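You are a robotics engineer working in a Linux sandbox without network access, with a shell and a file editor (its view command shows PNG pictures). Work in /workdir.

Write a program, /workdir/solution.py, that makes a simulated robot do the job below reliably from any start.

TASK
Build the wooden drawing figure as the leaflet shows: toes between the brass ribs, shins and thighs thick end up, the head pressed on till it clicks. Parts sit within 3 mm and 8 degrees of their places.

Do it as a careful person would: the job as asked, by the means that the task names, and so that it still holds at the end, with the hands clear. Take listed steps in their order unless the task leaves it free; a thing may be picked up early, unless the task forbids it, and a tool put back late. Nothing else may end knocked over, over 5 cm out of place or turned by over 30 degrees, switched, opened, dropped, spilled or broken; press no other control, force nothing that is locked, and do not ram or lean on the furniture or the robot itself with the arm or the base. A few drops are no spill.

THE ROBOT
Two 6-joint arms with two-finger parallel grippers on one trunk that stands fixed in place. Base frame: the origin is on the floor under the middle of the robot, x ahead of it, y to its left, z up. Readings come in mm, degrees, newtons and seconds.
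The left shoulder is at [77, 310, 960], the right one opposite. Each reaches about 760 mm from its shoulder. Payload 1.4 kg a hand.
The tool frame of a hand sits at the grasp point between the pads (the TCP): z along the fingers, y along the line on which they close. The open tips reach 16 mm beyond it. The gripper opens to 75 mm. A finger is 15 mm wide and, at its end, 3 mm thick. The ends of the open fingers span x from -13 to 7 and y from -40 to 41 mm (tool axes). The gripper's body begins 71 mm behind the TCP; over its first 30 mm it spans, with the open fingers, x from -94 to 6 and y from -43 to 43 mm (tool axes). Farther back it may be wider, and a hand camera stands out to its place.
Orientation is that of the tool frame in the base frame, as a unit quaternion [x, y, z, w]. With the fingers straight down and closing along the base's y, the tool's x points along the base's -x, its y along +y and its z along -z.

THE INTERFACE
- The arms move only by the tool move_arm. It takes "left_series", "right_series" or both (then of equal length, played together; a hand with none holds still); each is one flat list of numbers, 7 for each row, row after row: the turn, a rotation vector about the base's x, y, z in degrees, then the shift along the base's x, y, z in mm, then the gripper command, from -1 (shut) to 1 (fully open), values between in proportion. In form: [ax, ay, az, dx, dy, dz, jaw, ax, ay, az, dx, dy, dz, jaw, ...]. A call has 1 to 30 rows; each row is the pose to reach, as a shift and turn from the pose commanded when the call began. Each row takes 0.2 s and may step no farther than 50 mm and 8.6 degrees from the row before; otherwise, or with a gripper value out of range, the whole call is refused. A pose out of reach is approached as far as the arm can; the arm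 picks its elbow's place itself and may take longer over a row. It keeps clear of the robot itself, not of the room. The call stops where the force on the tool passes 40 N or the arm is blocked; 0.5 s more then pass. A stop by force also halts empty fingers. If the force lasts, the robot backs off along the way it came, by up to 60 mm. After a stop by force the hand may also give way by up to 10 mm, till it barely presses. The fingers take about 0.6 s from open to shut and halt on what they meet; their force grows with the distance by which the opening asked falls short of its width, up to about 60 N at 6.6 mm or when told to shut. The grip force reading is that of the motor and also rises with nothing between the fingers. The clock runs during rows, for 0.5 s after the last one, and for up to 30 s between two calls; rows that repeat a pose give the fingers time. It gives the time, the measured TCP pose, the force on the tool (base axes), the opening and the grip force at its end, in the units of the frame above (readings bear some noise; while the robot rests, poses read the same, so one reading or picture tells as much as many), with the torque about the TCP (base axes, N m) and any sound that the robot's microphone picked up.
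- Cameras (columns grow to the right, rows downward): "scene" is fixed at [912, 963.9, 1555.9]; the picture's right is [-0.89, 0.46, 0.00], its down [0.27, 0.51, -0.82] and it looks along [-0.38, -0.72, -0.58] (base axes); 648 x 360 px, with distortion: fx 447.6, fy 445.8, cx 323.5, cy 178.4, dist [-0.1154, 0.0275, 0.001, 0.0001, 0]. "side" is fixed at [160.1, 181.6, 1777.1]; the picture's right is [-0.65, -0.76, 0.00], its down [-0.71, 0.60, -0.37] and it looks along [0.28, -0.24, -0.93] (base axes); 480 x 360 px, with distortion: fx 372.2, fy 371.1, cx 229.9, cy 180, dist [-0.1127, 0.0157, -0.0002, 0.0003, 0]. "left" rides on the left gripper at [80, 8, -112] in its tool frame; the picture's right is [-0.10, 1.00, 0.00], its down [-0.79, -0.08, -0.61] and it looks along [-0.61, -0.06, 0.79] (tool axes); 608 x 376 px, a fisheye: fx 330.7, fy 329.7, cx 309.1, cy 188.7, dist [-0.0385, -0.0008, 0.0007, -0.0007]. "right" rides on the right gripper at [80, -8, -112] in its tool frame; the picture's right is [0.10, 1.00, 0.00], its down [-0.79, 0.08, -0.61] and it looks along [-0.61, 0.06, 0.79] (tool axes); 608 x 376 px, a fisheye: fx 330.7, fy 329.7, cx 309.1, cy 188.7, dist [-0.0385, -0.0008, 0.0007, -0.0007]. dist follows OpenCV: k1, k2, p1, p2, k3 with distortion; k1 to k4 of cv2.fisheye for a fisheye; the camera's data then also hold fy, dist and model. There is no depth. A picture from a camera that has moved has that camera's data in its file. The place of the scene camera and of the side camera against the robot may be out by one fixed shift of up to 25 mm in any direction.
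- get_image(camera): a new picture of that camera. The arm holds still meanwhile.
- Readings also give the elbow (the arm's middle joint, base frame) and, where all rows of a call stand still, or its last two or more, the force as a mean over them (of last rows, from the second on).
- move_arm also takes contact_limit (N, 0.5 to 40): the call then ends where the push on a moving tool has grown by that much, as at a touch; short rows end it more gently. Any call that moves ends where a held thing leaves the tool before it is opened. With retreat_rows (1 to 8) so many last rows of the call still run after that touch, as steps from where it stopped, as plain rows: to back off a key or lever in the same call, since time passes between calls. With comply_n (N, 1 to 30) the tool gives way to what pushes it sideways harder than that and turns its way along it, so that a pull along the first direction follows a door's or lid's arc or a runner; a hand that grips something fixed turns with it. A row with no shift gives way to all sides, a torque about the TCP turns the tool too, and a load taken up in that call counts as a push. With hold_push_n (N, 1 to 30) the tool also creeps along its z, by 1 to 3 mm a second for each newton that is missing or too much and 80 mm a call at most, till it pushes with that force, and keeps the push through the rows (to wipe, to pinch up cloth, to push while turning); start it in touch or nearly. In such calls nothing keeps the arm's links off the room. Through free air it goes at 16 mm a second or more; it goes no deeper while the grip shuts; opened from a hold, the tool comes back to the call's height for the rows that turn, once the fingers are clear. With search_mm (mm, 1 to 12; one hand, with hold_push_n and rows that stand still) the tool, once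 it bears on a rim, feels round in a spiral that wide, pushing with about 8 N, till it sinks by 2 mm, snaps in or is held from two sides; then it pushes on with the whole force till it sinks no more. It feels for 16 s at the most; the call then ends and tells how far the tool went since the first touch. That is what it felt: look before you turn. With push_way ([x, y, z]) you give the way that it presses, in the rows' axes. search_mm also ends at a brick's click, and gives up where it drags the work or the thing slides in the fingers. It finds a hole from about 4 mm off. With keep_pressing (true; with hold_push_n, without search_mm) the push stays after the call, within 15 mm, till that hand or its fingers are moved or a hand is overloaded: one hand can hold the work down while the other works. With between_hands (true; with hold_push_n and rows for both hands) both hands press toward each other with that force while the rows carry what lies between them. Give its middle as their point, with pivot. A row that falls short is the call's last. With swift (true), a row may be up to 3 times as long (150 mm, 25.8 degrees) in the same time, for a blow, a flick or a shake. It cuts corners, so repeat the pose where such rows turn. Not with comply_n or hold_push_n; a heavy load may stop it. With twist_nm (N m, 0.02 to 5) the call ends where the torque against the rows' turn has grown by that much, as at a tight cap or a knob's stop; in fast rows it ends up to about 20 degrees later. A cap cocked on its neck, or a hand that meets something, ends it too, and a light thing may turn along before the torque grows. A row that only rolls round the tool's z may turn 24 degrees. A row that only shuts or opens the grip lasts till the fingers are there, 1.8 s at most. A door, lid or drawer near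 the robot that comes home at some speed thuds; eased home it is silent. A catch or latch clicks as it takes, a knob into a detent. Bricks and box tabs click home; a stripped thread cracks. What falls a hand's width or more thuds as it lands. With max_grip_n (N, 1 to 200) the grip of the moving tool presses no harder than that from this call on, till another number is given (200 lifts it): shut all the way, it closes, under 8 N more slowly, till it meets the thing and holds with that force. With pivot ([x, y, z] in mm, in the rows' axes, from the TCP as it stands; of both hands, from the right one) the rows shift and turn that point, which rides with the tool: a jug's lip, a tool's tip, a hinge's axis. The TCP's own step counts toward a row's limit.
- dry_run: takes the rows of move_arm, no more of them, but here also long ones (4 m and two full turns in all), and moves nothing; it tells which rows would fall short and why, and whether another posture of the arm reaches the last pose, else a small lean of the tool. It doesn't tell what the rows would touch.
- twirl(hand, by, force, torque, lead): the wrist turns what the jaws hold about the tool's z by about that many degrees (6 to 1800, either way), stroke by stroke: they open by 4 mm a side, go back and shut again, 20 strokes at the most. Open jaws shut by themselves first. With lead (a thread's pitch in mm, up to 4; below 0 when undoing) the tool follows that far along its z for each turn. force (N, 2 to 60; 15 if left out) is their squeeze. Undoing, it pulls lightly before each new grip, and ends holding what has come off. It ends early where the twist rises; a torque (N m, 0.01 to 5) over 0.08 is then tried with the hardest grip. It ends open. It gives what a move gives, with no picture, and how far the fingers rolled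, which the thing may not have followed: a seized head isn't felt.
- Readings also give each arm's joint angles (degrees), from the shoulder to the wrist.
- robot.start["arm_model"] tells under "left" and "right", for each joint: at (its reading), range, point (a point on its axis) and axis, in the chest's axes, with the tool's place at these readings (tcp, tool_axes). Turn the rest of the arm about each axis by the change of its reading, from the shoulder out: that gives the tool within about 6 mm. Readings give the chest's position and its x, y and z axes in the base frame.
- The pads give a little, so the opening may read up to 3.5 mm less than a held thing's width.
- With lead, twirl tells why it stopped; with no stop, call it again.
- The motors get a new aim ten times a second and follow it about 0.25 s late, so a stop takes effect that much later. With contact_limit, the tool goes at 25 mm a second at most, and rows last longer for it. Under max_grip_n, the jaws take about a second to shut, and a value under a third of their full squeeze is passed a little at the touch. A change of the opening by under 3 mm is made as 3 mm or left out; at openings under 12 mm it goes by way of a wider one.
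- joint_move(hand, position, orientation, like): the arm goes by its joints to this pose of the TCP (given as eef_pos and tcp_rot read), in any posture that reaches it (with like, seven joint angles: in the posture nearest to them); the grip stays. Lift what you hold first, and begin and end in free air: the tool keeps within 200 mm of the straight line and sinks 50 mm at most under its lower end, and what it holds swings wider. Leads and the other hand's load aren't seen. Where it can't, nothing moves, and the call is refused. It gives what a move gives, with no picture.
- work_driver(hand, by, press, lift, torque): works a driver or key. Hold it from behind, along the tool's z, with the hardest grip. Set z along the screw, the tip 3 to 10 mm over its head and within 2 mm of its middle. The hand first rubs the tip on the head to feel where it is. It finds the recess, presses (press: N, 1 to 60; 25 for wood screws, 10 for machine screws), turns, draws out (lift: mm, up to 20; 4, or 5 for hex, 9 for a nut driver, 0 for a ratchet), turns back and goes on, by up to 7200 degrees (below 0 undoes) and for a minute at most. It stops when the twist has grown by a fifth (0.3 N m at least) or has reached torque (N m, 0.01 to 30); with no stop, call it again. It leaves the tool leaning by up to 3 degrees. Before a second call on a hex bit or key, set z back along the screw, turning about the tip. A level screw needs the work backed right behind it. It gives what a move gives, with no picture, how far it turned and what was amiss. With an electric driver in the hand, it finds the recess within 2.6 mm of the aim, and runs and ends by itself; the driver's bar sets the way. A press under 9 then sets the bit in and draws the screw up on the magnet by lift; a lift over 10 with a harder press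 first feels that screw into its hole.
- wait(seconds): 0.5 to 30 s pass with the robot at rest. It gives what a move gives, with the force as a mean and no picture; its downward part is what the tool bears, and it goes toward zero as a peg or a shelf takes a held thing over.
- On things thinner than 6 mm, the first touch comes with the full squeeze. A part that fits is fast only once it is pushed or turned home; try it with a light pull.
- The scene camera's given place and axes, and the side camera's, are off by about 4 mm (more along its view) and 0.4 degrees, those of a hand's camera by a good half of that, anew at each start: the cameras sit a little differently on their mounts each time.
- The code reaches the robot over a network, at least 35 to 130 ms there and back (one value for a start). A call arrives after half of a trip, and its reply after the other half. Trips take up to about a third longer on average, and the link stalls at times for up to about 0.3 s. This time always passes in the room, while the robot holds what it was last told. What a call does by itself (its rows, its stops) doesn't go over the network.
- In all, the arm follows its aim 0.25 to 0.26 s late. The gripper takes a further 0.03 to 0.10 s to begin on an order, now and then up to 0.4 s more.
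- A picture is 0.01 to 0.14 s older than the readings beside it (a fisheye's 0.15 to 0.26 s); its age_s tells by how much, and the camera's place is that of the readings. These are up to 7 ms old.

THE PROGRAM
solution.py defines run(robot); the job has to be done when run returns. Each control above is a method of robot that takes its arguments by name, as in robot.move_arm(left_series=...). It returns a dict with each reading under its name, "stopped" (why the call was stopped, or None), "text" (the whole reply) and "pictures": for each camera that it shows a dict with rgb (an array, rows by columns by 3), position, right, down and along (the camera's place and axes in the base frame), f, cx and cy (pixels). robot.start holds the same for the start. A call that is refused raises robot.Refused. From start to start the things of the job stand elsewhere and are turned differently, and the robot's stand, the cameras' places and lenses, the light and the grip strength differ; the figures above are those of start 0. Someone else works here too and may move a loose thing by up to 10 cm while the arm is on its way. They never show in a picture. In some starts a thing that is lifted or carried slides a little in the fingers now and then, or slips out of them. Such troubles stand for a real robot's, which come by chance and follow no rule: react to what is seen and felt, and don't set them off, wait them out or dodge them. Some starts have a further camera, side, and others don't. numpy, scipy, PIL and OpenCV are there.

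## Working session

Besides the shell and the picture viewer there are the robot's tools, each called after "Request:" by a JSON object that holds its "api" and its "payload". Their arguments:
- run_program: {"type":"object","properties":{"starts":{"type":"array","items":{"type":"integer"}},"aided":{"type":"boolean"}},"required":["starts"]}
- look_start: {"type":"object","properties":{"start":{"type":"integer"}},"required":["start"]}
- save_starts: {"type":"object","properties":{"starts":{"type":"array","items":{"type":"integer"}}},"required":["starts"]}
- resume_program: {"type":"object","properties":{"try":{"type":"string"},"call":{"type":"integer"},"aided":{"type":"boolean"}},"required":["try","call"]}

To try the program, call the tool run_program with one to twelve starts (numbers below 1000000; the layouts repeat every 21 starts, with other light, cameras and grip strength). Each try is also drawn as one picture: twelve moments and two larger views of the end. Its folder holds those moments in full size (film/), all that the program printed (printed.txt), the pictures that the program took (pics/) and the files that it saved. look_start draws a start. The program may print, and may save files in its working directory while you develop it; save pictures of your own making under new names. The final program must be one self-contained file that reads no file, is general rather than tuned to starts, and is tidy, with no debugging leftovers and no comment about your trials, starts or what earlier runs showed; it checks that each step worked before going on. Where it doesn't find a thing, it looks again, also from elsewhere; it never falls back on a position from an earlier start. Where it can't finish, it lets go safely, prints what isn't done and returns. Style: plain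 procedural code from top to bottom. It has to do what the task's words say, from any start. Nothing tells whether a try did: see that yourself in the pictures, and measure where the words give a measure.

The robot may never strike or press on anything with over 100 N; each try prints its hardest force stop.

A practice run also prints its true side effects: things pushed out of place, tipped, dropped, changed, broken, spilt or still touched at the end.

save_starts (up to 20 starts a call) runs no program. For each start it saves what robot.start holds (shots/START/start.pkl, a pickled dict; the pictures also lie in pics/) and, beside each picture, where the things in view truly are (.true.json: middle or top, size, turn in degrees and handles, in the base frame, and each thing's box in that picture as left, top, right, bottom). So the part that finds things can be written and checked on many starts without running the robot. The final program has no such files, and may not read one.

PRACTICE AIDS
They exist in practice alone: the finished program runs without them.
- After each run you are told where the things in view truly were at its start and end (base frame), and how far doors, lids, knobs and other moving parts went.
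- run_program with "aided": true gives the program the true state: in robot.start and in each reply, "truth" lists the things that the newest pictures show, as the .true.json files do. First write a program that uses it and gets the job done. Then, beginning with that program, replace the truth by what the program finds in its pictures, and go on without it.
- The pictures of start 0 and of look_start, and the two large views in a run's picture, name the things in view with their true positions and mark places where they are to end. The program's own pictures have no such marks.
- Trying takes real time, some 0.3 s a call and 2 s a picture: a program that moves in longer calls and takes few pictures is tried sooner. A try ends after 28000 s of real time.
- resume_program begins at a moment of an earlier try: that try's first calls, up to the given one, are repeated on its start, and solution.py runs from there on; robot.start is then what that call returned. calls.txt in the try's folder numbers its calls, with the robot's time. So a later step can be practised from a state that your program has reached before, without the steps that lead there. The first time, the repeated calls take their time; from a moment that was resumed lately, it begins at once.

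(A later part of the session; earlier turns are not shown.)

```bash
cd /workdir; cat src/i_work.py
```

```text
# ---------------------------------------------------------------- taking, setting down, threading and pressing

SQUEEZE = 45


def draw_off(arm, item):
    """Sets a gripped part straight on its pin or rod and draws it off in short pulls. The soft arm yields aslant,
    so each pull aims that way to give an upright force. Where the part binds, it is let down again."""
    hand, height, binds = hand_pose(arm), 0, 0
    lever = levers(links(arm, joints_now(arm)), item.T[:3, 3])[:, :3]
    slant = lever.T * (GIVE + FLEX) @ lever @ UP
    while height < item.rise - HOVER:
        aim = pose(4 * slant / slant[2]) @ raised(straightened(item, hand), height)
        lag = -glide(arm, aim, raised(aim, 6), pace=3, free=False)[2]
        height, binds = height + 10 - lag, binds + max(lag - 4.5, 0)
        if binds > 7:
            glide(arm, hand, pace=3, free=False)
            raise Mishap(f"the {item.kind} binds in this grip")


def reach_for(world, plan):
    """Puts the open jaws round a part, aiming by a last picture on the way. Gives the hand's pose."""
    arm, item, hand, way = plan.arm, plan.item, plan.start, way_off(plan.item.kind, plan.grip, plan.start)
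    distance = item.rise if way is UP else RISE
    park(world, other_arm(world, arm))
    ready_jaws(world, arm, plan.grip.width + SLACK)
    go(world, arm, joints_for(arm, pose(distance * way) @ hand))
    view, before, earlier, item.views = photograph(arm), middle(item), item.views, None
    seen = fit([[item]], [aligned(view, [item], standing(world), 6)] + earlier, standing(world), doubt=(1, 1, 1, 0.1, 0.1, 2), drift=1)[0]
    require(agreement([item], [seen], standing(world)) > 0.3, f"the {item.kind} has moved")
    item.T = pose(carry(view.hand @ inv(seen.hand), middle(item)) - middle(item)) @ item.T
    hand, arm.gripped = pose(middle(item) - before) @ hand, plan.grip.width
    note_way_out(arm, hand, distance, way)
    for within in (3, 4, 6):
        close_in(arm, pose(5 * way) @ hand, 1.5, way)
        miss = norm(glide(arm, hand, pace=3))
        require(miss < 6, f"the hand met something beside the {item.kind}")
        if miss < within:
            return hand


def take(world, plan):
    arm, item, hand = plan.arm, plan.item, reach_for(world, plan)
    set_jaws(arm, 0, max_grip_n=SQUEEZE)
    item.in_hand = item.as_taken = pose((0, -(inv(hand_pose(arm)) @ hand)[1, 3], 0)) @ inv(hand_pose(arm)) @ item.T
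    require(max(plan.grip.width - 5, 1.5) < arm.width < plan.grip.width + 2, f"the {item.kind} isn't gripped as planned")
    if on_pin(item):
        draw_off(arm, item)
    note_way_out(arm, hand, item.rise)
    arm.held, arm.gripped, item.grip, item.lay, item.troubles, item.rise, item.seat = item, arm.width, plan.grip, item.T, 0, RISE, None
    world.loose, world.vacated = without_item(world.loose, item), world.vacated + [middle(item)]
    withdraw(arm)


def has_slipped(arm):
    return arm.width < 0.35 * arm.gripped


def let_go(plan, slack=SLACK):
    arm, way = plan.arm, way_off(plan.item.kind, plan.grip, plan.end)
    require(not has_slipped(arm), f"the {plan.item.kind} has slipped out", Lost)
    set_jaws(arm, plan.grip.width + slack)
    arm.held, plan.item.lay = None, None
    if way is not UP:
        note_way_out(arm, hand_pose(arm), RISE, way)


def set_down(world, plan):
    arm, item, hand = plan.arm, plan.item, plan.end
    go(world, arm, joints_for(arm, raised(hand, RISE)))
    note_way_out(arm, hand, RISE)
    glide(arm, raised(hand, 10))
    glide(arm, raised(hand, -1), pace=3)
    let_go(plan)
    item.T, item.moves = hand @ item.in_hand, item.moves + 1
    world.loose.append(item)
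    withdraw(arm)


def sight_in(world, plan):
    """Measures the held part and what it goes on with both cameras. Gives the hand's pose at the seat, and the part's way from there."""
    arm, item, seat, helper, own = plan.arm, plan.item, plan.seat, other_arm(world, plan.arm), photograph(plan.arm)
    require(not has_slipped(arm), f"the {item.kind} has slipped out", Lost)
    item.T = own.hand @ item.in_hand
    tip = carry(seat_pose(world, seat), lattice((-3, 3), (-3, 3), seat.lift - np.array([-1, 5, 10])))
    views = look_twice(world, helper, item, [own], tip)
    park(world, helper)
    fit_hold(world, item, seat, views)
    goal = nearest_fit(item, seat_pose(world, seat))
    return goal @ inv(item.in_hand), (item.T - goal)[:3, 3]


def as_planned(plan, hand):
    in_reach = freedom(plan.arm, joints_for(plan.arm, raised(hand, (plan.stop, plan.seat.lift + HOVER)))).min() > -2
    return in_reach and norm((hand - plan.end)[:3, 3]) < 10 and norm(turn_of(hand @ inv(plan.end))) < 10


def onto_tip(world, arm, hand):
    """Lowers the held part past the hand's pose at the tip; where it is blocked, tries again a little to the side."""
    for aim in (hand, pose(np.r_[world.dice.normal(0, 0.6, 2), 0]) @ hand):
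        close_in(arm, raised(aim, 2.5), 1)
        glide(arm, raised(aim, -4), pace=3)
        if glide(arm, raised(aim, -10), pace=3)[2] < 6.5:
            return
        glide(arm, raised(hand_pose(arm), 8))
    glide(arm, raised(hand, HOVER))


def thread(world, plan):
    """Puts the held part on its rod or pin. Tells whether it did; it doesn't where the part lies in the hand otherwise than planned."""
    arm, item, lift, hand = plan.arm, plan.item, plan.seat.lift, plan.end
    go(world, arm, joints_for(arm, raised(hand, lift + HOVER)))
    note_way_out(arm, hand, lift + HOVER)
    for attempt in range(5):
        hand, off = sight_in(world, plan)
        if off[2] < lift - 4 and norm(off[:2]) < 4:
            break
        require(attempt < 4, f"the {item.kind} doesn't go on")
        withdraw(arm)
        if not as_planned(plan, hand):
            return False
        note_way_out(arm, hand, lift + HOVER)
        onto_tip(world, arm, raised(hand, lift))
    hand = seat_pose(world, plan.seat, True) @ inv(seat_pose(world, plan.seat)) @ hand
    for height in np.arange(plan.stop + 0.5, off[2], 30)[::-1]:
        if glide(arm, raised(hand, height))[2] > 5:
            glide(arm, raised(hand_pose(arm), 1))
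            break
    let_go(plan)
    return True


def press_on(world, plan):
    """Presses the held head onto the neck till it is heard to click. Tells whether it did, as thread does."""
    arm = plan.arm
    for force in (20, 26, 30):
        go(world, arm, joints_for(arm, raised(plan.end, HOVER)))
        note_way_out(arm, plan.end, RISE)
        for attempt in range(4):
            hand, off = sight_in(world, plan)
            if not as_planned(plan, hand):
                return False
            if attempt and norm(off[:2]) < 0.7 + 0.4 * attempt:
                break
            close_in(arm, raised(hand, 4), 0.7)
        glide(arm, raised(hand, -1), pace=3)
        rest, neck = arm.aim, seat_pose(world, plan.seat)[:3, 3]
        pressing = bear_down(arm, rest, neck, np.r_[np.linspace(0, force, 12), force, force])
        clicked = any(word in arm.reply.get("heard", "") for word in ("snap", "click"))
        if pressing:
            bear_down(arm, rest, neck, np.r_[np.linspace(force, 0, 8), 0, 0])
        if clicked:
            let_go(plan, 30)
            return True
    raise Mishap("the head doesn't click")


def count_as_built(world, item, seat):
    if item.kind == "head":
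        doubt_all(world, "arm")
    item.T, item.seat, item.checked, item.nudges, item.rise = settled(world, seat), seat, False, 0, RISE
    world.loose, world.built = without_item(world.loose, item), world.built + [item]


# ---------------------------------------------------------------- checking and straightening

LEEWAY = {"foot": (4.5, 3.2), "pelvis": (7, 4), "chest": (3, 8), "arm": (7, 8)}  # degrees of twist and of tilt


def doubt_all(world, kind):
    for item in world.built:
        item.checked &= item.kind != kind


def crookedness(world, item):
    """How far a seated part is turned from its place, as a share of its leeway."""
    goal = settled(world, item.seat)
    return np.divide((abs(turn_of(item.T @ inv(goal))[2]), angle(item.T[:3, 2], goal[:3, 2])), LEEWAY.get(item.kind, np.inf)).max()


def nudge(world, plan):
    """Pushes a part straight. Pushed at an arm, it is the chest that turns."""
    arm, item, base = plan.arm, plan.item, base_of(world, plan.item.seat)
    item.nudges += 1
    doubt_all(world, item.kind)
    hand = reach_for(world, plan)
    for T in plan.stroke @ inv(plan.start) @ hand:
        glide(arm, T, pace=1.5, free=False)
    if item.kind == "arm":
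        base.T = base.T @ spin("z", -twist(world, base))
    withdraw(arm)


def find_seated(world, item):
    """Finds a part that should be in its seat, with two more views where the first two leave a doubt.
    Gives how high it sits, if it is there."""
    arm, seat, views = nearest_arm(world, item), item.seat, []
    twists = [0] if item.kind in ROUND else np.arange(-180, 180, 10) if item.kind == "foot" else np.arange(-12, 13, 4)
    park(world, other_arm(world, arm))
    ready_jaws(world, arm, 75)
    for heights in ([0], np.arange(0, seat.lift + 1, 3)):
        item.T = settled(world, seat)
        base, views = fit_figure(world, seat, look_twice(world, arm, item, views), 0.7)
        goal = settled(world, seat)
        item.T = search(item.kind, raised(goal, heights)[:, None] @ spin("z", twists), without(views, standing(world, item)), 1, 4)
        item.views = fit([[item]], views, standing(world), doubt=(2, 2, 2, 5, 5, 8), drift=0.3)[-2:]
        height = (item.T - goal)[2, 3] * (item.kind != "head") if agreement([item], item.views, standing(world)) > 0.3 else np.inf
        if height < 4 and max(crookedness(world, other) for other in [item] + [base] * (item.kind == "arm")) < 1:
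            break
    return height


def check_seat(world, item):
    """Makes sure that a part has sunk into its seat and sits straight. One that is askew is nudged;
    if that is no use, it counts as loose again."""
    height = find_seated(world, item)
    crooked = crookedness(world, base_of(world, item.seat) if item.kind == "arm" else item)
    if height < 4 and crooked > 1 and item.kind in NUDGES and item.nudges < 4 and (plan := plan_nudge(world, item)):
        nudge(world, plan)
    elif height < 4 and crookedness(world, item) < 1.3:
        item.T = item.T if item.kind in BASES else settled(world, item.seat)
        item.views, item.checked, item.askew, world.setbacks = None, True, crooked > 1.5, 0
    else:
        world.built = without_item(world.built, item)
        require(height < np.inf, f"the {item.kind} isn't in its seat", Lost)
        item.rise = max(item.seat.lift + HOVER - height, RISE)
        world.loose.append(item)
        raise Mishap(f"the {item.kind} doesn't sit right")


# ---------------------------------------------------------------- deciding what to do next

def best_plan(world, item, seats, detours):
    """The cheapest plan to one of the seats, counting what the other seat will cost the part's twin."""
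    twins, choices = [other for other in without_item(world.loose, item) if other.kind == item.kind not in ROUND], []
    for seat in seats:
        if plan := plan_move(world, item, seat, detours):
            rest = [plan_move(world, twin, other, 0) for twin in twins for other in without_item(seats, seat)]
            choices.append((plan.cost + sum(then.cost if then else 20 for then in rest), plan))
    return min(choices, key=lambda choice: choice[0])[1] if choices else None


def examined(world, item):
    if not item.views:
        examine(world, item)
    return item


def plan_for_held(world, item, seats):
    """The held part goes on to its seat if it can and hasn't failed to twice; else it goes back on the table."""
    onward = seats if item.kind == seats[0].kind else []
    plan = item.troubles < 2 and (best_plan(world, item, onward, 0) or best_plan(world, item, onward, 1)) or plan_move(world, item, None, 0)
    if not plan:
        item.in_hand, item.troubles = inv(item.grip.T), -1
    return plan


def plan_ahead(world):
    """A move that an upper part needs before the figure grows too tall to reach past."""
    for step in STEPS[6:8] + STEPS[9:]:
        later = foreseen(world, step)
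        for item in [item for item in world.loose if item.kind == step[0].kind and item.moves < 3]:
            if not plan_move(later, examined(world, item), step[0], 0):
                if plan := plan_move(world, item, step[0], 1, later) or plan_move(world, item, step[0], 2, later):
                    return plan
    return None


def plan_for_loose(world, seats):
    """The plan for the part that gets to one of these seats with the fewest stops, else for a neighbour that is in its way."""
    items = sorted((item for item in world.loose if item.kind == seats[0].kind), key=lambda item: item.seat is None)
    require(items, f"no {seats[0].kind} is to be seen", Lost)
    items = items[:1] if items[0].seat else items
    for detours in range(3):
        for item in items:
            if plan := best_plan(world, examined(world, item), seats, detours):
                return plan
    for item in [item for item in items if not plan_move(world, item, None, 0)]:
        for other in sorted(without_item(world.loose, item), key=lambda other: norm(middle(other) - middle(item)))[:4]:
            if plan_move(changed(world, loose=without_item(world.loose, other)), item, None, 0):
                if plan := plan_move(world, examined(world, other), None, 0):
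                    return plan
    return None


def advance(world, seats):
    """Brings a part to one of these seats, or at least nearer to that."""
    if in_hands(world):
        plan = plan_for_held(world, in_hands(world)[0], seats)
    else:
        plan = seats[0].kind == "pelvis" and plan_ahead(world) or plan_for_loose(world, seats)
    for item in [item for item in world.loose if item.seat and not plan]:
        count_as_built(world, item, item.seat)
    require(plan, f"no grip gets a {seats[0].kind} to its place")
    if not plan.arm.held:
        take(world, plan)
    if not plan.seat:
        set_down(world, plan)
    elif (thread if plan.seat.lift else press_on)(world, plan):
        count_as_built(world, plan.item, plan.seat)
        withdraw(plan.arm)


# ---------------------------------------------------------------- the job

def first_look(arms):
    """Surveys the table, learns from the pictures how the arms truly move, and takes stock."""
    views = survey(arms)
    require(calibrate(arms, views) < 2, "the pictures of the table don't agree")
    world = SimpleNamespace(arms=arms, mats=level(arms, views), stand=thing("stand", np.eye(4)), stand_seen=[], fixed=[], built=[],
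                            loose=[], vacated=[], refuted=[], setbacks=0, lost=False, dice=np.random.default_rng(0))
    world.table = world.mats[0].T[2, 3]
    world.leaflets = find_leaflets(world, views)
    require(min(agreement([item], views, []) for item in world.mats + world.leaflets) > 0.2, "the mats and the leaflets aren't found")
    take_stock(world, views)
    return world


def look_again(world):
    """Looks the whole table over from new places, keeping off all places to which the figure may have been moved."""
    top, views = max(carry(item.T, item.form.corners)[:, 2].max() for item in [world.stand] + world.built), []
    column = shape([lathe((world.table, 125), (top, 125))], step=12), pose((*world.stand.T[:2, 3], 0))
    wary = changed(world, fixed=world.fixed + as_things([column]))
    for arm in world.arms:
        if not arm.held:
            set_jaws(arm, 75)
        for q in for_side(arm, SURVEY):
            q = q + world.dice.normal(0, (4, 3, 3, 4, 4, 6), (12, 6))
            q = q[freedom(arm, q) > 1]
            way = next((way for goal in q[travel_room(wary, arm, q) > 12][:2] if (way := route(wary, arm, goal)) is not None), None)
            if way is not None:
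                require(follow(arm, way), f"the {arm.name} arm was stopped")
                views.append(photograph(arm))
        park(wary, arm)
    take_stock(world, views)


def recover(world):
    """After a setback: takes the hands clear, and looks for what is lost. A hand that holds a part stays over the table."""
    fallen = []
    for arm in world.arms:
        take_readings(arm, arm.robot.wait(seconds=0.5))
        if arm.held and has_slipped(arm):
            arm.held.T, arm.held.lay, world.lost = hand_pose(arm) @ arm.held.in_hand, None, True
            fallen, arm.held = [arm.held], None
        if arm.held:
            arm.held.troubles += 1
        withdraw(arm)
    for arm in world.arms:
        if not arm.held:
            park(world, arm)
    for item in fallen:
        for seat in open_seats(world):
            if seat.kind == item.kind != "head" and norm((seat_pose(world, seat) - item.T)[:2, 3]) < 6:
                count_as_built(world, item, seat)
                world.lost = False
    if world.lost:
        look_again(world)
        world.lost = False


def build(world):
    """Works through the leaflet's steps, checking each before the next."""
    for _ in range(80):
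        if unchecked := [item for item in world.built if not item.checked]:
            check_seat(world, unchecked[-1])
        elif seats := open_seats(world):
            advance(world, seats)
        else:
            return
    raise Mishap("the work gets no further")


def clear_hands(world):
    for arm in world.arms:
        if arm.held and not has_slipped(arm) and (plan := plan_move(world, arm.held, None, 0)):
            set_down(world, plan)
    for arm in world.arms:
        park(world, arm)


def run(robot):
    arms, troubles = [new_arm(robot, name) for name in ("left", "right")], (Mishap, robot.Refused, ValueError)
    for _ in range(3):
        try:
            world = first_look(arms)
            break
        except troubles as trouble:
            print("Setback:", trouble)
    else:
        print("Not done: nothing is built, as the things on the table aren't found.")
        return
    for _ in range(25):
        try:
            if world.setbacks:
                recover(world)
            build(world)
            break
        except troubles as trouble:
            print("Setback:", trouble)
            world.setbacks += 1
            world.lost |= isinstance(trouble, Lost) or world.setbacks % 3 == 0 and not in_hands(world)
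            if world.setbacks > 8:
                break
    try:
        clear_hands(world)
    except troubles as trouble:
        print("The hands aren't clear:", trouble)
    done = [item.seat for item in world.built if item.checked and not item.askew]
    missing = [seat.kind for step in STEPS for seat in step if all(other is not seat for other in done)]
    print("Not done: " + ", ".join(missing) + " not in place." if missing else "The figure is built.")
```

```bash
cd /workdir; cat src/d_parts.py src/b_arm.py
```

```text
# ---------------------------------------------------------------- the kit's shapes; origins at the bottom of the bore, z along it

def bores(*heights, radius=2.8, xs=(0,)):
    return [(x, z, radius) for z in heights for x in xs]


def limb(*rings):
    """A round piece whose rings (z, x of the middle, radii) need not share an axis."""
    return np.vstack([lathe((z, *radii), at=(x, 0, 0), sides=12) for z, x, *radii in rings])


FORMS = {
    "foot": shape([lathe((0, 9), (11.8, 8.5), (15.5, 7.1)),
                   np.vstack([box((-8, 8), [-4], (0, 12.8)), box((-8.8, 8.8), [-27], (0, 8.8)), box((-4.9, 4.9), [-36.3], (0, 5.3))])],
                  bores(0, 15.5)),
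    "shin": shape([lathe((0, 5.8), (15, 7.5), (30.6, 8.7), (41, 8.0))], bores(0, 41)),
    "ball": shape([bead(9, 12.8)], bores(0, 12.8), step=1.5),
    "thigh": shape([lathe((0, 7.8), (20, 11.1), (39, 13.2), (54, 11.7))], bores(0, 54)),
    "pelvis": shape([lathe((0, 28.5, 13), (6.7, 31.3, 14.8), (17.7, 29.2, 13.2), (27.6, 21.3, 9.1), sides=24), pin(0, 2.4, 27, 102)],
                    bores(0, xs=(-18, 18))),
    "waist": shape([bead(13, 16)], bores(0, 16, radius=3.8)),
    "chest": shape([lathe((0, 17.2, 10.6), (16.8, 25.8, 14.8), (29, 28, 16.2), (40.7, 26.8, 15.4), (48.2, 15.3, 8.6), sides=24),
                    lathe((48, 6.1), (58, 6.1)), box((-45.2, 45.2), (-6.4, 6.4), (25.1, 29.7)),
                    pin(-41, 2.4, 29, 46.8), pin(41, 2.4, 29, 46.8)], bores(0, 58, radius=3.6)),
    "arm": shape([bead(10.8, 14.7), limb((10.5, 14.8, 4.9), (4.6, 14.9, 8.4), (-8.5, 17.6, 8.1), (-45, 25.2, 5.8)),
                  bead(6, 10, at=(25.4, 0, -55)), limb((-54, 25.4, 5.5), (-60, 25.5, 6.6), (-82.3, 26.5, 3.8)),
                  limb((-82, 26.5, 3), (-95, 26.6, 3.2, 7), (-103, 26.3, 1.2, 3.1))], bores(14.7, radius=3.6)),
    "head": shape([lathe((0, 7.2), (5, 10.4), (12, 12.5), (20, 13.4), (27, 12.2), (32, 10.2), (36, 4))], bores(0, radius=3.8)),
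    "stand": shape([lathe((0, 64.8), (14.7, 64.8), (17.5, 62.3), sides=48)]
                   + [lathe((17, 1.6), (172, 1.6), (175, 0.4), at=(x, 0, 0), sides=6) for x in (-18, 18)]
                   + [box((x - 1, x + 1), (-29, -16), (17, 20)) for x in (-28.8, -6.6, 6.6, 28.8)], step=3),
    "holder": shape([box((-7.7, 7.7), (-7.7, 7.7), (0, 109)), box((-24, 24), (-7.2, 7.2), (108.4, 117))], step=3),
    "mat": shape([box((-125, 125), (-110, 110), (0, 9))], step=6),
    "leaflet": shape([box((-92, 92), (-210, 210), (0, 0.5)),
                      np.vstack([box((-92, -89), (-210, 210), [0]), box((58, 61), (-210, 210), [269])])]
                     + [np.vstack([box((-89, 81), (y - 1.5, y + 1.5), [2]), box([22], (y - 1.5, y + 1.5), [202])])
                        for y in (-125, 125)], step=8),
}
HANG = spin("y", 4)  # how an arm leans on a pin
ON_RACK = [spin("z", yaw) @ pose((20, 0, 117)) @ HANG for yaw in (0, 180)]
RACKS = ("holder", "half rack", "rack")  # with no, one and two arms on it
FORMS |= {RACKS[n]: shape(FORMS["holder"].pieces + [carry(T, piece) for T in ON_RACK[:n] for piece in FORMS["arm"].pieces], step=3)
          for n in (1, 2)}
FORMS["ribs"] = shape(FORMS["stand"].pieces[3:])
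ROUND = ("shin", "ball", "thigh", "waist", "head")
UPRIGHT, OVER = (0, 0, 0), (180, 0, 0)
RESTS = {"foot": [UPRIGHT, (0, 90, 0), (0, -90, 0), (0, 42, 0), (0, -42, 0), (25, 0, 0), (-25, 0, 0)],
         "shin": [UPRIGHT, (86, 0, 0), OVER], "ball": [UPRIGHT, (90, 0, 0)], "thigh": [UPRIGHT, (83, 0, 0), OVER],
         "pelvis": [UPRIGHT, (97, 0, 0)], "waist": [UPRIGHT, (45, 0, 0), (90, 0, 0)], "chest": [UPRIGHT, (88, 0, 0)],
         "arm": [(90, 0, 0), (-90, 0, 0)], "head": [UPRIGHT, (86, 0, 0)], **{kind: [UPRIGHT] for kind in RACKS}}


def seats(kind, base, height, top, *places):
    """A step of the leaflet: the part, what it goes on, its poses there, and how far the rod or pin stands above them."""
    return [SimpleNamespace(kind=kind, base=base, T=raised(T, height), lift=top - height) for T in places or [np.eye(4)]]


RODS, SHOULDERS = pose([(-18, 0, 0), (18, 0, 0)]), spin("z", [0, 180]) @ pose((41, 0, 0))
STEPS = [seats("foot", "stand", 17.5, 175, *RODS), seats("shin", "stand", 33, 175, *RODS), seats("ball", "stand", 74, 175, *RODS),
         seats("thigh", "stand", 86.8, 175, *RODS), seats("ball", "stand", 140.8, 175, *RODS), seats("pelvis", "stand", 153.6, 175),
         seats("waist", "pelvis", 27.6, 102), seats("chest", "pelvis", 43.6, 102), seats("arm", "chest", 29.7, 46.8, *SHOULDERS),
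         seats("head", "chest", 58, 58)]
HOVER, RISE, SLACK = 14, 40, 12  # mm: above a rod's tip, above a hold, and between the open fingers and a part
KIT = [seat.kind for step in STEPS for seat in step]
BASES = ("pelvis", "chest")


def thing(kind, T):
    return SimpleNamespace(kind=kind, form=FORMS[kind], T=T, margin=0.3, views=None, seat=None, lay=None, rise=RISE,
                           moves=0, checked=False, nudges=0, askew=False)


def middle(item):
    return carry(item.T, item.form.middle)


def on_pin(item):
    return item.seat is not None or item.kind == "arm" and item.T[2, 2] > 0.9


def levelled(T, point):
    """The pose, turned about a point till its z is up."""
    return turned_about(point, unit(np.cross(T[:3, 2], UP)) * angle(T[:3, 2], UP)) @ T


def straightened(item, hand):
    """The hand's pose once the part in it stands straight on its pin."""
    return levelled(item.T, carry(item.T, 7 * UP)) @ inv(item.T) @ hand


def base_of(world, seat):
    return next(item for item in [world.stand] + world.built if item.kind == seat.base)


def facing(world):
    return heading_of(np.mean(world.stand_seen, 0))


def twist(world, item):
    """By how many degrees a part is turned against the stand; half turns don't count."""
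    return (heading_of(item.T) - facing(world) + 90) % 180 - 90


def seat_pose(world, seat, squared=False):
    """The pose of a part in its seat: facing as the stand does, straight below the tip of what it goes on.
    squared: once that faces so, too."""
    base = base_of(world, seat)
    tip = carry(base.T @ spin("z", -twist(world, base) * squared) @ seat.T, seat.lift * UP)
    return pose(tip - seat.lift * UP, (facing(world) + heading_of(seat.T)) * UP)


def settled(world, seat, squared=False):
    return seat_pose(world, seat, squared) @ (HANG if seat.kind == "arm" else np.eye(4))


def open_seats(world):
    """The empty seats of the first step that isn't done."""
    empty = [[seat for seat in step if all(item.seat is not seat for item in world.built)] for step in STEPS]
    return next(filter(None, empty), [])


def in_hands(world):
    return [arm.held for arm in world.arms if arm.held]


def without_item(items, item):
    return [other for other in items if other is not item]


# ---------------------------------------------------------------- the arms: kinematics and servo

CHAIN = [((0, 0, 0), "z"), ((20, 0, 0), "y"), ((0, 0, 264), "y"), ((-60, 0, 245), "y"), ((0, 0, 73.9), "x"), ((0, 0, 0), "z")]
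TOOL = np.array([44, 0, 166.0])
LIMITS = np.array([(-148, -45, 2, -88, -88, -118), (148, 118, 175, 88, 88, 118)])
FRICTION = np.array([0.17, 0.38, 0.58, 0.78, 0.45, 0.35])  # degrees by which a joint trails its aim
DRAG = np.array([0, 0.055, 0, 0, 0, 0])  # what each N m of load adds to that, either way
SAG = np.array([0, -0.02, 0, 0, 0, 0])  # and one way
PLAY = np.array([0.12, 0, 0, 0, 0.08, 0.04])  # degrees of backlash that the motors don't read
NEAR_ENOUGH = np.array([0.07, 0.05, 0.08, 0.1, 0.2, 0.5])  # degrees of error for which a joint isn't moved
FLEX = np.array([0, 0.04, 0.03, 0.39, 0.75, 0])  # degrees for each N m of load that the motors don't read
GIVE = np.degrees(1 / np.array([80, 80, 80, 10, 10, 10]))  # degrees for each N m by which the motors give way


def links(arm, q):
    """The frame after each joint, then the tool's."""
    frames = [arm.base]
    for k, (offset, axis) in enumerate(CHAIN):
        frames.append(frames[-1] @ pose(offset) @ spin(axis, q[..., k]))
    return frames[1:] + [frames[-1] @ pose(TOOL)]


def tool(arm, q):
    return links(arm, q)[-1]


def joints_for(arm, T):
    """Joint angles for tool poses; NaN beyond the arm's length."""
    T = inv(arm.base) @ T
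    x, y, z = np.moveaxis(carry(T, -TOOL), -1, 0)
    heading = np.degrees(np.arctan2(y, x))
    R = spin("z", -heading) @ T
    pitch = np.arctan2(-R[..., 0, 2], -R[..., 2, 2]) + np.pi
    out, up = np.hypot(x, y) - CHAIN[1][0][0] - CHAIN[4][0][2] * np.sin(pitch), z - CHAIN[4][0][2] * np.cos(pitch)
    upper, fore, crank = CHAIN[2][0][2], norm(CHAIN[3][0]), np.arctan2(-CHAIN[3][0][0], CHAIN[3][0][2])
    cosine = (out ** 2 + up ** 2 - upper ** 2 - fore ** 2) / (2 * upper * fore)
    elbow = np.arccos(np.where(np.abs(cosine) < 1, cosine, np.nan))
    shoulder = np.arctan2(out, up) - np.arctan2(fore * np.sin(elbow), upper + fore * np.cos(elbow))
    wrist = [-np.arcsin(np.clip(R[..., 1, 2], -1, 1)), np.arctan2(R[..., 1, 0], R[..., 1, 1])]
    rest = [shoulder, elbow + crank, pitch - shoulder - elbow - crank, *wrist]
    return np.stack([heading, *np.degrees(rest)], -1)


def levers(frames, point):
    """For each joint: how a degree of it moves the point (mm) and turns the tool (degrees)."""
    axes = np.stack([F[..., :3, "xyz".index(axis)] for F, (_, axis) in zip(frames, CHAIN)], -2)
    origins = np.stack([F[..., :3, 3] for F in frames[:6]], -2)
    return np.concatenate([np.cross(axes, point[..., None, :] - origins) * np.pi / 180, axes], -1)


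def loads(arm, q):
    """The torque of the arm's own weight on each joint, in N m."""
    frames = links(arm, q)
    masses = [(1, (0, 0, 132), 1.2), (2, (-30, 0, 122), 1.0), (3, (0, 0, 40), 0.85), (5, (0, 0, 66), 0.9)]
    return sum(-0.562 * kg * levers(frames, carry(frames[k], at))[..., 2] * (np.arange(6) <= k) for k, at, kg in masses)


def bend(arm, q):
    """True joint angles less those read, at the angles read."""
    return arm.offsets + arm.flex * loads(arm, q)


def as_read(arm, q):
    return q - bend(arm, q - bend(arm, q))


def joints_now(arm):
    return arm.read + bend(arm, arm.read) - PLAY * arm.way


def hand_pose(arm):
    return tool(arm, joints_now(arm))


def freedom(arm, q):
    """Degrees left to the nearest joint limit or to a nearly straight elbow; negative out of reach."""
    aim = q - arm.offsets
    room = np.minimum(aim - LIMITS[0], LIMITS[1] - aim).min(-1)
    return np.nan_to_num(np.minimum(room, (aim[..., 2] - 22) / 2), nan=-99)


def take_readings(arm, reply):
    T = pose(reply[arm.name + "_eef_pos"], Rotation.from_quat(reply[arm.name + "_tcp_rot"]).as_rotvec(degrees=True))
    arm.read, arm.width, arm.reply = joints_for(arm.nominal, T), reply[arm.name + "_width"], reply


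def camera_mount(side):
    T = np.eye(4)
    axes = [[-0.0974 * side, -0.7871, -0.6091], [0.9952, -0.077 * side, -0.0596 * side], [0, -0.612, 0.7908]]
    T[:3, :3] = Rotation.from_matrix(axes).as_matrix()
    T[:3, 3] = 79.6, 7.6 * side, -112
    return T


def new_arm(robot, name):
    side = 1 if name == "left" else -1
    chest = pose(robot.start["chest position"], Rotation.from_matrix(np.transpose(robot.start["chest axes"])).as_rotvec(degrees=True))
    arm = SimpleNamespace(robot=robot, name=name, side=side, base=chest @ pose((*robot.start["arm_model"][name]["point"][0][:2], 0)),
                          offsets=np.zeros(6), flex=FLEX, way=np.zeros(6), surplus=np.zeros(6), friction=np.array([FRICTION, FRICTION]),
                          opening=75.0, held=None, gripped=0.0, way_out=None, came_by=[], astray=False, mount=camera_mount(side))
    arm.nominal = SimpleNamespace(base=arm.base)
    take_readings(arm, robot.start)
    arm.aim = arm.read
    return arm


def in_steps(arm, path, pace, turn=6):
    """The joint path, divided so that no step moves the tool farther than pace or turns it by more than turn."""
    steps = [path[0]]
    for a, b in zip(path, path[1:]):
        poses = tool(arm, np.linspace(a, b, 9))
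        size = np.maximum(norm(np.diff(poses[:, :3, 3], axis=0)) / pace, norm(turn_of(poses[1:] @ inv(poses[:-1]))) / turn).max()
        steps += list(np.linspace(a, b, int(8 * size) + 2)[1:])
    return np.array(steps)


def send(arm, aims, **options):
    """Plays joint aims as rows. Tells whether all were played."""
    aims = in_steps(arm.nominal, [arm.aim, *aims], 46, 8)[1:]
    for first in range(0, len(aims), 30):
        start, poses = tool(arm.nominal, arm.aim), tool(arm.nominal, aims[first:first + 30])
        rows = np.c_[turn_of(poses @ inv(start)), poses[:, :3, 3] - start[:3, 3], np.full(len(poses), arm.opening / 37.5 - 1)]
        take_readings(arm, arm.robot.move_arm(**{arm.name + "_series": rows.ravel().tolist()}, **options))
        if arm.reply["stopped"] or "short by" in arm.reply["text"]:
            arm.aim, arm.astray = arm.read, True
            return False
        arm.aim = aims[first:first + 30][-1]
    return True


def regain_aim(arm):
    """After a stop the commanded pose is only roughly known: commands a known one, if the robot allows that here."""
    T = tool(arm.nominal, arm.read)
    with suppress(arm.robot.Refused):
        reply = arm.robot.joint_move(hand=arm.name, position=T[:3, 3].tolist(), like=arm.reply[arm.name + "_joint angles"],
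                                     orientation=Rotation.from_matrix(T[:3, :3]).as_quat().tolist())
        arm.aim, arm.astray = arm.read, False
        take_readings(arm, reply)


def trail(arm, way, load):
    return way * (np.where(way > 0, *arm.friction) + DRAG * np.abs(load)) + SAG * load


def follow(arm, path, pace=32, free=True):
    """Moves through true joint angles, leading each joint by its friction; slow moves in free air learn what that is.
    Tells whether the arm got there."""
    path, aims, before = in_steps(arm, [joints_now(arm), *path], pace), [], arm.read
    resting = np.ptp(path, axis=0) < NEAR_ENOUGH
    for change, wanted, load in zip(np.diff(path, axis=0) * ~resting, as_read(arm, path[1:]), loads(arm, path[1:])):
        way = np.where(np.abs(change) > 0.015, np.sign(change), arm.way)
        arm.way, arm.surplus = way, arm.surplus * (way == arm.way) * np.exp(-np.abs(change) / 6)
        lead = trail(arm, way, load) + arm.surplus
        aims += [wanted + PLAY * way + lead] if aims else [before + 0.7 * lead, wanted + PLAY * way + lead]
    done = send(arm, np.where(resting, arm.aim, aims + aims[-1:] * 2))
    surplus = np.clip(arm.aim - arm.read - trail(arm, way, load), -0.5, 0.5) * (done and free and pace <= 10)
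    lesson = 0.15 * surplus * (way * (arm.read - before) > 0.15)
    arm.friction, arm.surplus = arm.friction + way * lesson * [way > 0, way < 0], surplus - lesson
    return done


def bear_down(arm, rest, point, forces):
    """Pushes straight down at a point with these forces in turn, from the joint aims with which the hand rests there."""
    torques = -np.outer(forces, np.degrees(levers(links(arm, joints_now(arm)), point)[:, 2]) / 1000)
    return send(arm, rest + torques * (GIVE + FLEX))
```

```bash
cd /workdir; cat src/h_look.py; grep -n "def lying" -A12 src/*.py; grep -n "def on_floor" -A5 src/*.py; sed -n 1,30p src/a_geom.py
```

```text
# ---------------------------------------------------------------- moving and looking closely

class Mishap(Exception):
    """A step has failed."""


class Lost(Mishap):
    """Something isn't where it was thought to be."""


def require(condition, trouble, kind=Mishap):
    if not condition:
        raise kind(trouble)


def glide(arm, *poses, pace=5, free=True):
    """Moves the hand in straight lines, as far as the arm reaches. Gives the way from the last pose to where the hand has got."""
    path = [hand_pose(arm)]
    for T in poses:
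        start, shares = path[-1], np.linspace(0, 1, int(1.1 * norm(T[:3, 3] - path[-1][:3, 3]) / pace) + 2)[1:, None]
        path += list(turned_about(start[:3, 3], shares * turn_of(T @ inv(start)), shares * (T - start)[:3, 3]) @ start)
    q = joints_for(arm, np.array(path[1:]))
    if len(q := q[np.minimum.accumulate(freedom(arm, q)) > -10]):
        follow(arm, q, pace, free)
    return (hand_pose(arm) - poses[-1])[:3, 3]


def close_in(arm, T, within, way=UP):
    """Brings the hand to a pose from above, or from another way, and again from a little way off till it ends that near, sideways."""
    for _ in range(5):
        glide(arm, pose(14 * way) @ T, pose(8 * way) @ T)
        glide(arm, pose(4 * way) @ T, pace=3)
        if norm(np.cross(glide(arm, T, pace=3), way)) < within:
            break


def note_way_out(arm, hand, distance, way=UP):
    arm.way_out = way, hand[:3, 3] + distance * way


def withdraw(arm):
    """Takes the hand straight out of the tight place that it may be in, after opening it if a grip has failed."""
    if not arm.held and not arm.opening:
        set_jaws(arm, max(arm.width, arm.gripped) + SLACK)
    if arm.way_out:
        (way, clear), hand, arm.way_out = arm.way_out, hand_pose(arm), None
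        if (distance := (clear - hand[:3, 3]) @ way) > 3:
            glide(arm, pose(distance * way) @ hand, pace=8)


def go(world, arm, *goals):
    """Takes the arm to the first of these postures that it finds a free way to."""
    withdraw(arm)
    if arm.astray and travel_room(world, arm, joints_now(arm)[None])[0] > 10:
        regain_aim(arm)
    way = next((way for goal in 2 * goals if (way := route(world, arm, goal)) is not None), None)
    require(way is not None, f"the {arm.name} arm finds no free way")
    arm.came_by = [*way[-2::-1], joints_now(arm), *arm.came_by][:10]
    require(follow(arm, way), f"the {arm.name} arm was stopped")


def park(world, arm):
    if np.abs(joints_now(arm) - for_side(arm, HOME)).max() > 5:
        go(world, arm, for_side(arm, HOME))


def set_jaws(arm, opening, **options):
    arm.opening = min(opening, 75.0)
    send(arm, np.tile(arm.aim, (7, 1)), **options)


def ready_jaws(world, arm, opening):
    """Sets the empty jaws; where they might touch something in that, the arm is parked first."""
    withdraw(arm)
    if room(world, arm, np.tile(joints_now(arm), (16, 1)), np.linspace(arm.width, opening, 16), standing(world)).min() < 8:
        park(world, arm)
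    set_jaws(arm, opening)


def stances():
    """Hand poses whose camera has the origin in view, beyond the fingertips."""
    heading, pitch, roll, far = lattice(np.arange(0, 360, 15), np.arange(-15, 75, 12), (-25, 0, 25), (175, 215, 270, 350, 450)).T
    return spin("z", heading) @ spin("y", 180 - pitch) @ spin("z", roll) @ pose((-80, 0, 112) - np.outer(far, (-0.375, 0, 0.927)))


STANCES = stances()


def insight(world, arm, eyes, item, spots):
    """For each eye: how much it would tell of the place of some spots on an item, as a 3 x 3 matrix."""
    blockers = [(other.form, other.T, other.margin) for other in standing(world, item) + holding_hand(other_arm(world, arm))]
    share = in_sight(np.tile(spots, (len(eyes), 1)), np.repeat(eyes, len(spots), 0), blockers).reshape(len(eyes), -1).mean(1)
    way = eyes - spots.mean(0)
    return (np.eye(3) - unit(way)[:, :, None] * unit(way)[:, None]) * (share ** 2 * (200 / norm(way)) ** 2)[:, None, None]


def holding_hand(arm):
    return as_things(hand_solids(hand_pose(arm), arm.width) + [(CAMERA, hand_pose(arm) @ arm.mount)], 1) if arm.held else []


def look(world, arm, item, views, also=np.zeros((0, 3))):
    """Takes the picture that adds most to what the views show of an item, and of some further spots."""
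    spots = np.vstack([carry(item.T, item.form.cloud[::len(item.form.cloud) // 30 + 1]), also])
    q = joints_for(arm, pose(spots.mean(0)) @ STANCES)
    untried, q = world.dice.permutation(q[freedom(arm, q) > 5]), q[:0]
    while len(q) < 30 and len(untried):
        q, untried = np.vstack([q, untried[:300][travel_room(world, arm, untried[:300]) > 12]]), untried[300:]
    require(len(q), f"the {arm.name} camera can't get a view of the {item.kind}")
    eyes = np.vstack([(tool(arm, q) @ arm.mount)[:, :3, 3], *[view.T[:3, 3] for view in views]])
    matrices, ways = insight(world, arm, eyes, item, spots), eyes - spots.mean(0)
    gains = np.log(np.linalg.det(matrices[:len(q)] + matrices[len(q):].sum(0) + 0.03 * np.eye(3))) - 0.001 * norm(q - joints_now(arm))
    gains -= 2 * (angle(ways[:len(q), None], ways[len(q):]) < 25).any(1)
    go(world, arm, *q[np.argsort(-gains)[:6]])
    view = photograph(arm)
    view.other_hand = holding_hand(other_arm(world, arm))
    return view


def nearest_arm(world, item):
    return min(world.arms, key=lambda arm: norm(middle(item) - arm.base[:3, 3]))


def look_twice(world, arm, item, views=(), also=np.zeros((0, 3))):
    first = look(world, arm, item, list(views), also)
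    return [*views, first, look(world, arm, item, [*views, first], also)]


def examine(world, item):
    """Settles a loose part's pose from two close views."""
    arm = nearest_arm(world, item)
    park(world, other_arm(world, arm))
    views = look_twice(world, arm, item)
    poses = item.T[None] if on_pin(item) else np.insert(resting(world, item.kind, middle(item), np.arange(-3, 4, 3)), 0, item.T, 0)
    item.T = search(item.kind, poses, without(views, world.mats + standing(world, item)), 1.5, 6, keep=8)
    item.views = fit([[item]], views, standing(world), doubt=(3, 3, 3, 10, 10, 10), drift=0.7)
    if agreement([item], item.views, standing(world)) < 0.35:
        world.loose, world.refuted, item.views = without_item(world.loose, item), world.refuted + [item], None
        raise Lost(f"the {item.kind} isn't where it was")
    if item.kind in ("ball", "waist") and item.T[2, 2] < 0:
        item.T = item.T @ turned_about(item.form.middle, OVER)
    if angle(item.T[:3, 2], UP) < (15 if item.kind in ROUND else 2.5):
        item.T = levelled(item.T, middle(item))
    if -4 < (gap := lowest(item) - surface(world, middle(item))) < 3:
        item.T = raised(item.T, -gap)


def fit_figure(world, seat, views, drift):
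    """Finds the figure in the views, without the part of this seat. Gives what the seat is on, and the views as corrected."""
    base, others = base_of(world, seat), standing(world) + in_hands(world)
    figure = [base] + [item for item in [world.stand] + world.built if item is not base and item.seat is not seat]
    top = [item for item in figure if base.kind == "chest" and (item is base or item.seat and item.seat.base == "chest")]
    world.stand.T = levelled(world.stand.T, carry(world.stand.T, 170 * UP))
    for item in world.built:
        item.T = item.T if item.kind in BASES else settled(world, item.seat)
    move_to_fit(figure, views, others, lattice(*[np.linspace(-10, 10, 15)] * 3), 18)
    views = fit([figure], views, others, doubt=(2, 2, 2, 0.5, 0.5, 3 if base is world.stand else 0.05), drift=drift)
    if top:
        move_to_fit(top, views, others, lattice([-1, 0, 1], [-1, 0, 1], [0], np.arange(-12, 13)), 36)
        views = fit([top], views, others, doubt=(0.5, 0.5, 0.5, 0.5, 0.5, 2), drift=np.minimum(drift, 0.3), spreads=(1.5, 1, 0.8))
    require(agreement(figure, views, others) > 0.3, "the stand isn't where it was", Lost)
    world.stand_seen += [world.stand.T] * (base is world.stand)
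    return base, views


def slid_poses(item, hand):
    """Poses into which a part may have sunk and swung in the fingers since it was taken."""
    x, z, swing = lattice(np.arange(-26, 27, 2), np.arange(-26, 27, 2), np.arange(-48, 49, 8)).T
    shifts = np.c_[x, 0 * x, z]
    way = shifts @ hand[:3, :3].T
    likely = (norm(way[:, :2]) < 3) & (way[:, 2] < 2) & (way[:, 2] > -0.7 * item.form.radius)
    return hand @ turned_about(item.grip.at, np.outer(swing, (0, 1, 0)), shifts)[likely] @ item.as_taken


def fit_hold(world, item, seat, views):
    """Finds the held part and what it goes on in the holder's view and the other hand's.
    The part counts as slid only where that fits clearly better."""
    own, fingers, others = views[0], views[1].other_hand[:2], standing(world) + [item]
    item.T, fixed, drift = own.hand @ item.in_hand, np.full(6, 0.01), np.r_[0.01, np.full(len(views) - 1, 0.7)]
    views = [own] + fit([fingers], [aligned(view, fingers + [item], others, 8) for view in views[1:]], others, doubt=fixed, drift=1)
    base, views = fit_figure(world, seat, views, drift)
    masked, base_pose, trials = without(views, standing(world)), base.T, []
    poses = np.array([search(item.kind, poses, masked, 0.8, 2.5) for poses in (item.T[None], slid_poses(item, own.hand))])
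    doubt = [(1.5, 0.7, 1.5, 3, 5, 3), (1, 1, 1, 0.3, 0.3, 1) if base is world.stand else (1, 1, 1, 2, 2, 2)]
    for T in poses[:1 + evidence(item.kind, poses, masked, 0.8).argmax()]:
        item.T, base.T = T, base_pose
        fitted = fit([[item], [base]], views, others, doubt, 2 * drift, (1.5, 1.2, 1, 0.8, 0.8), own.hand[:3, :3])
        trials.append((agreement([item], fitted, others) - 0.03 * len(trials), item.T, base.T))
    seen, item.T, base.T = max(trials, key=lambda trial: trial[0])
    require(seen > 0.3, f"the {item.kind} isn't seen in the hand")
    item.in_hand = inv(own.hand) @ item.T
src/f_find.py:149:def lying(kind):
src/f_find.py-150-    yaws = np.arange(0, 360, 6 if kind == "arm" else 18)
src/f_find.py-151-    turns = [spin("z", yaws if any(tilt) or kind not in ROUND else [0]) @ pose(turn=tilt) for tilt in RESTS[kind]]
src/f_find.py-152-    return on_floor(FORMS[kind], np.vstack(turns))
src/f_find.py-153-
src/f_find.py-154-
src/f_find.py-155-def overlap(a, b):
src/f_find.py-156-    """How deep two things seem to be in each other."""
src/f_find.py-157-    return -min(distance_to(p.form, carry(inv(p.T) @ q.T, np.vstack([q.form.cloud, q.form.middle]))).min() for p, q in ((a, b), (b, a)))
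src/f_find.py-158-
src/f_find.py-159-
src/f_find.py-160-def lowest(item):
src/f_find.py-161-    return carry(item.T, item.form.corners)[:, 2].min()
src/f_find.py:143:def on_floor(form, turns):
src/f_find.py-144-    """Poses of a shape, turned in these ways, with its lowest point at the height 0 and its middle above the origin."""
src/f_find.py-145-    return pose(np.c_[-carry(turns, form.middle)[:, :2], -carry(turns, form.corners)[..., 2].min(1)]) @ turns
src/f_find.py-146-
src/f_find.py-147-
src/f_find.py-148-@cache
from contextlib import suppress
from functools import cache
from itertools import islice, product
from types import SimpleNamespace

import cv2
import numpy as np
from scipy import ndimage, sparse
from scipy.spatial import ConvexHull
from scipy.spatial.transform import Rotation


# ---------------------------------------------------------------- poses (4 x 4, mm and degrees)

UP = np.array([0.0, 0.0, 1.0])


def changed(record, **changes):
    return SimpleNamespace(**vars(record) | changes)


def unit(v):
    return v / (np.linalg.norm(v, axis=-1, keepdims=True) + 1e-12)


def pose(place=(0, 0, 0), turn=(0, 0, 0)):
    """A pose from a place and a rotation vector; either may be a stack."""
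    place, turn = np.broadcast_arrays(np.array(place, float), np.array(turn, float))
    T = np.zeros(place.shape[:-1] + (4, 4))
    T[..., :3, :3] = Rotation.from_rotvec(turn.reshape(-1, 3), degrees=True).as_matrix().reshape(T[..., :3, :3].shape)
```

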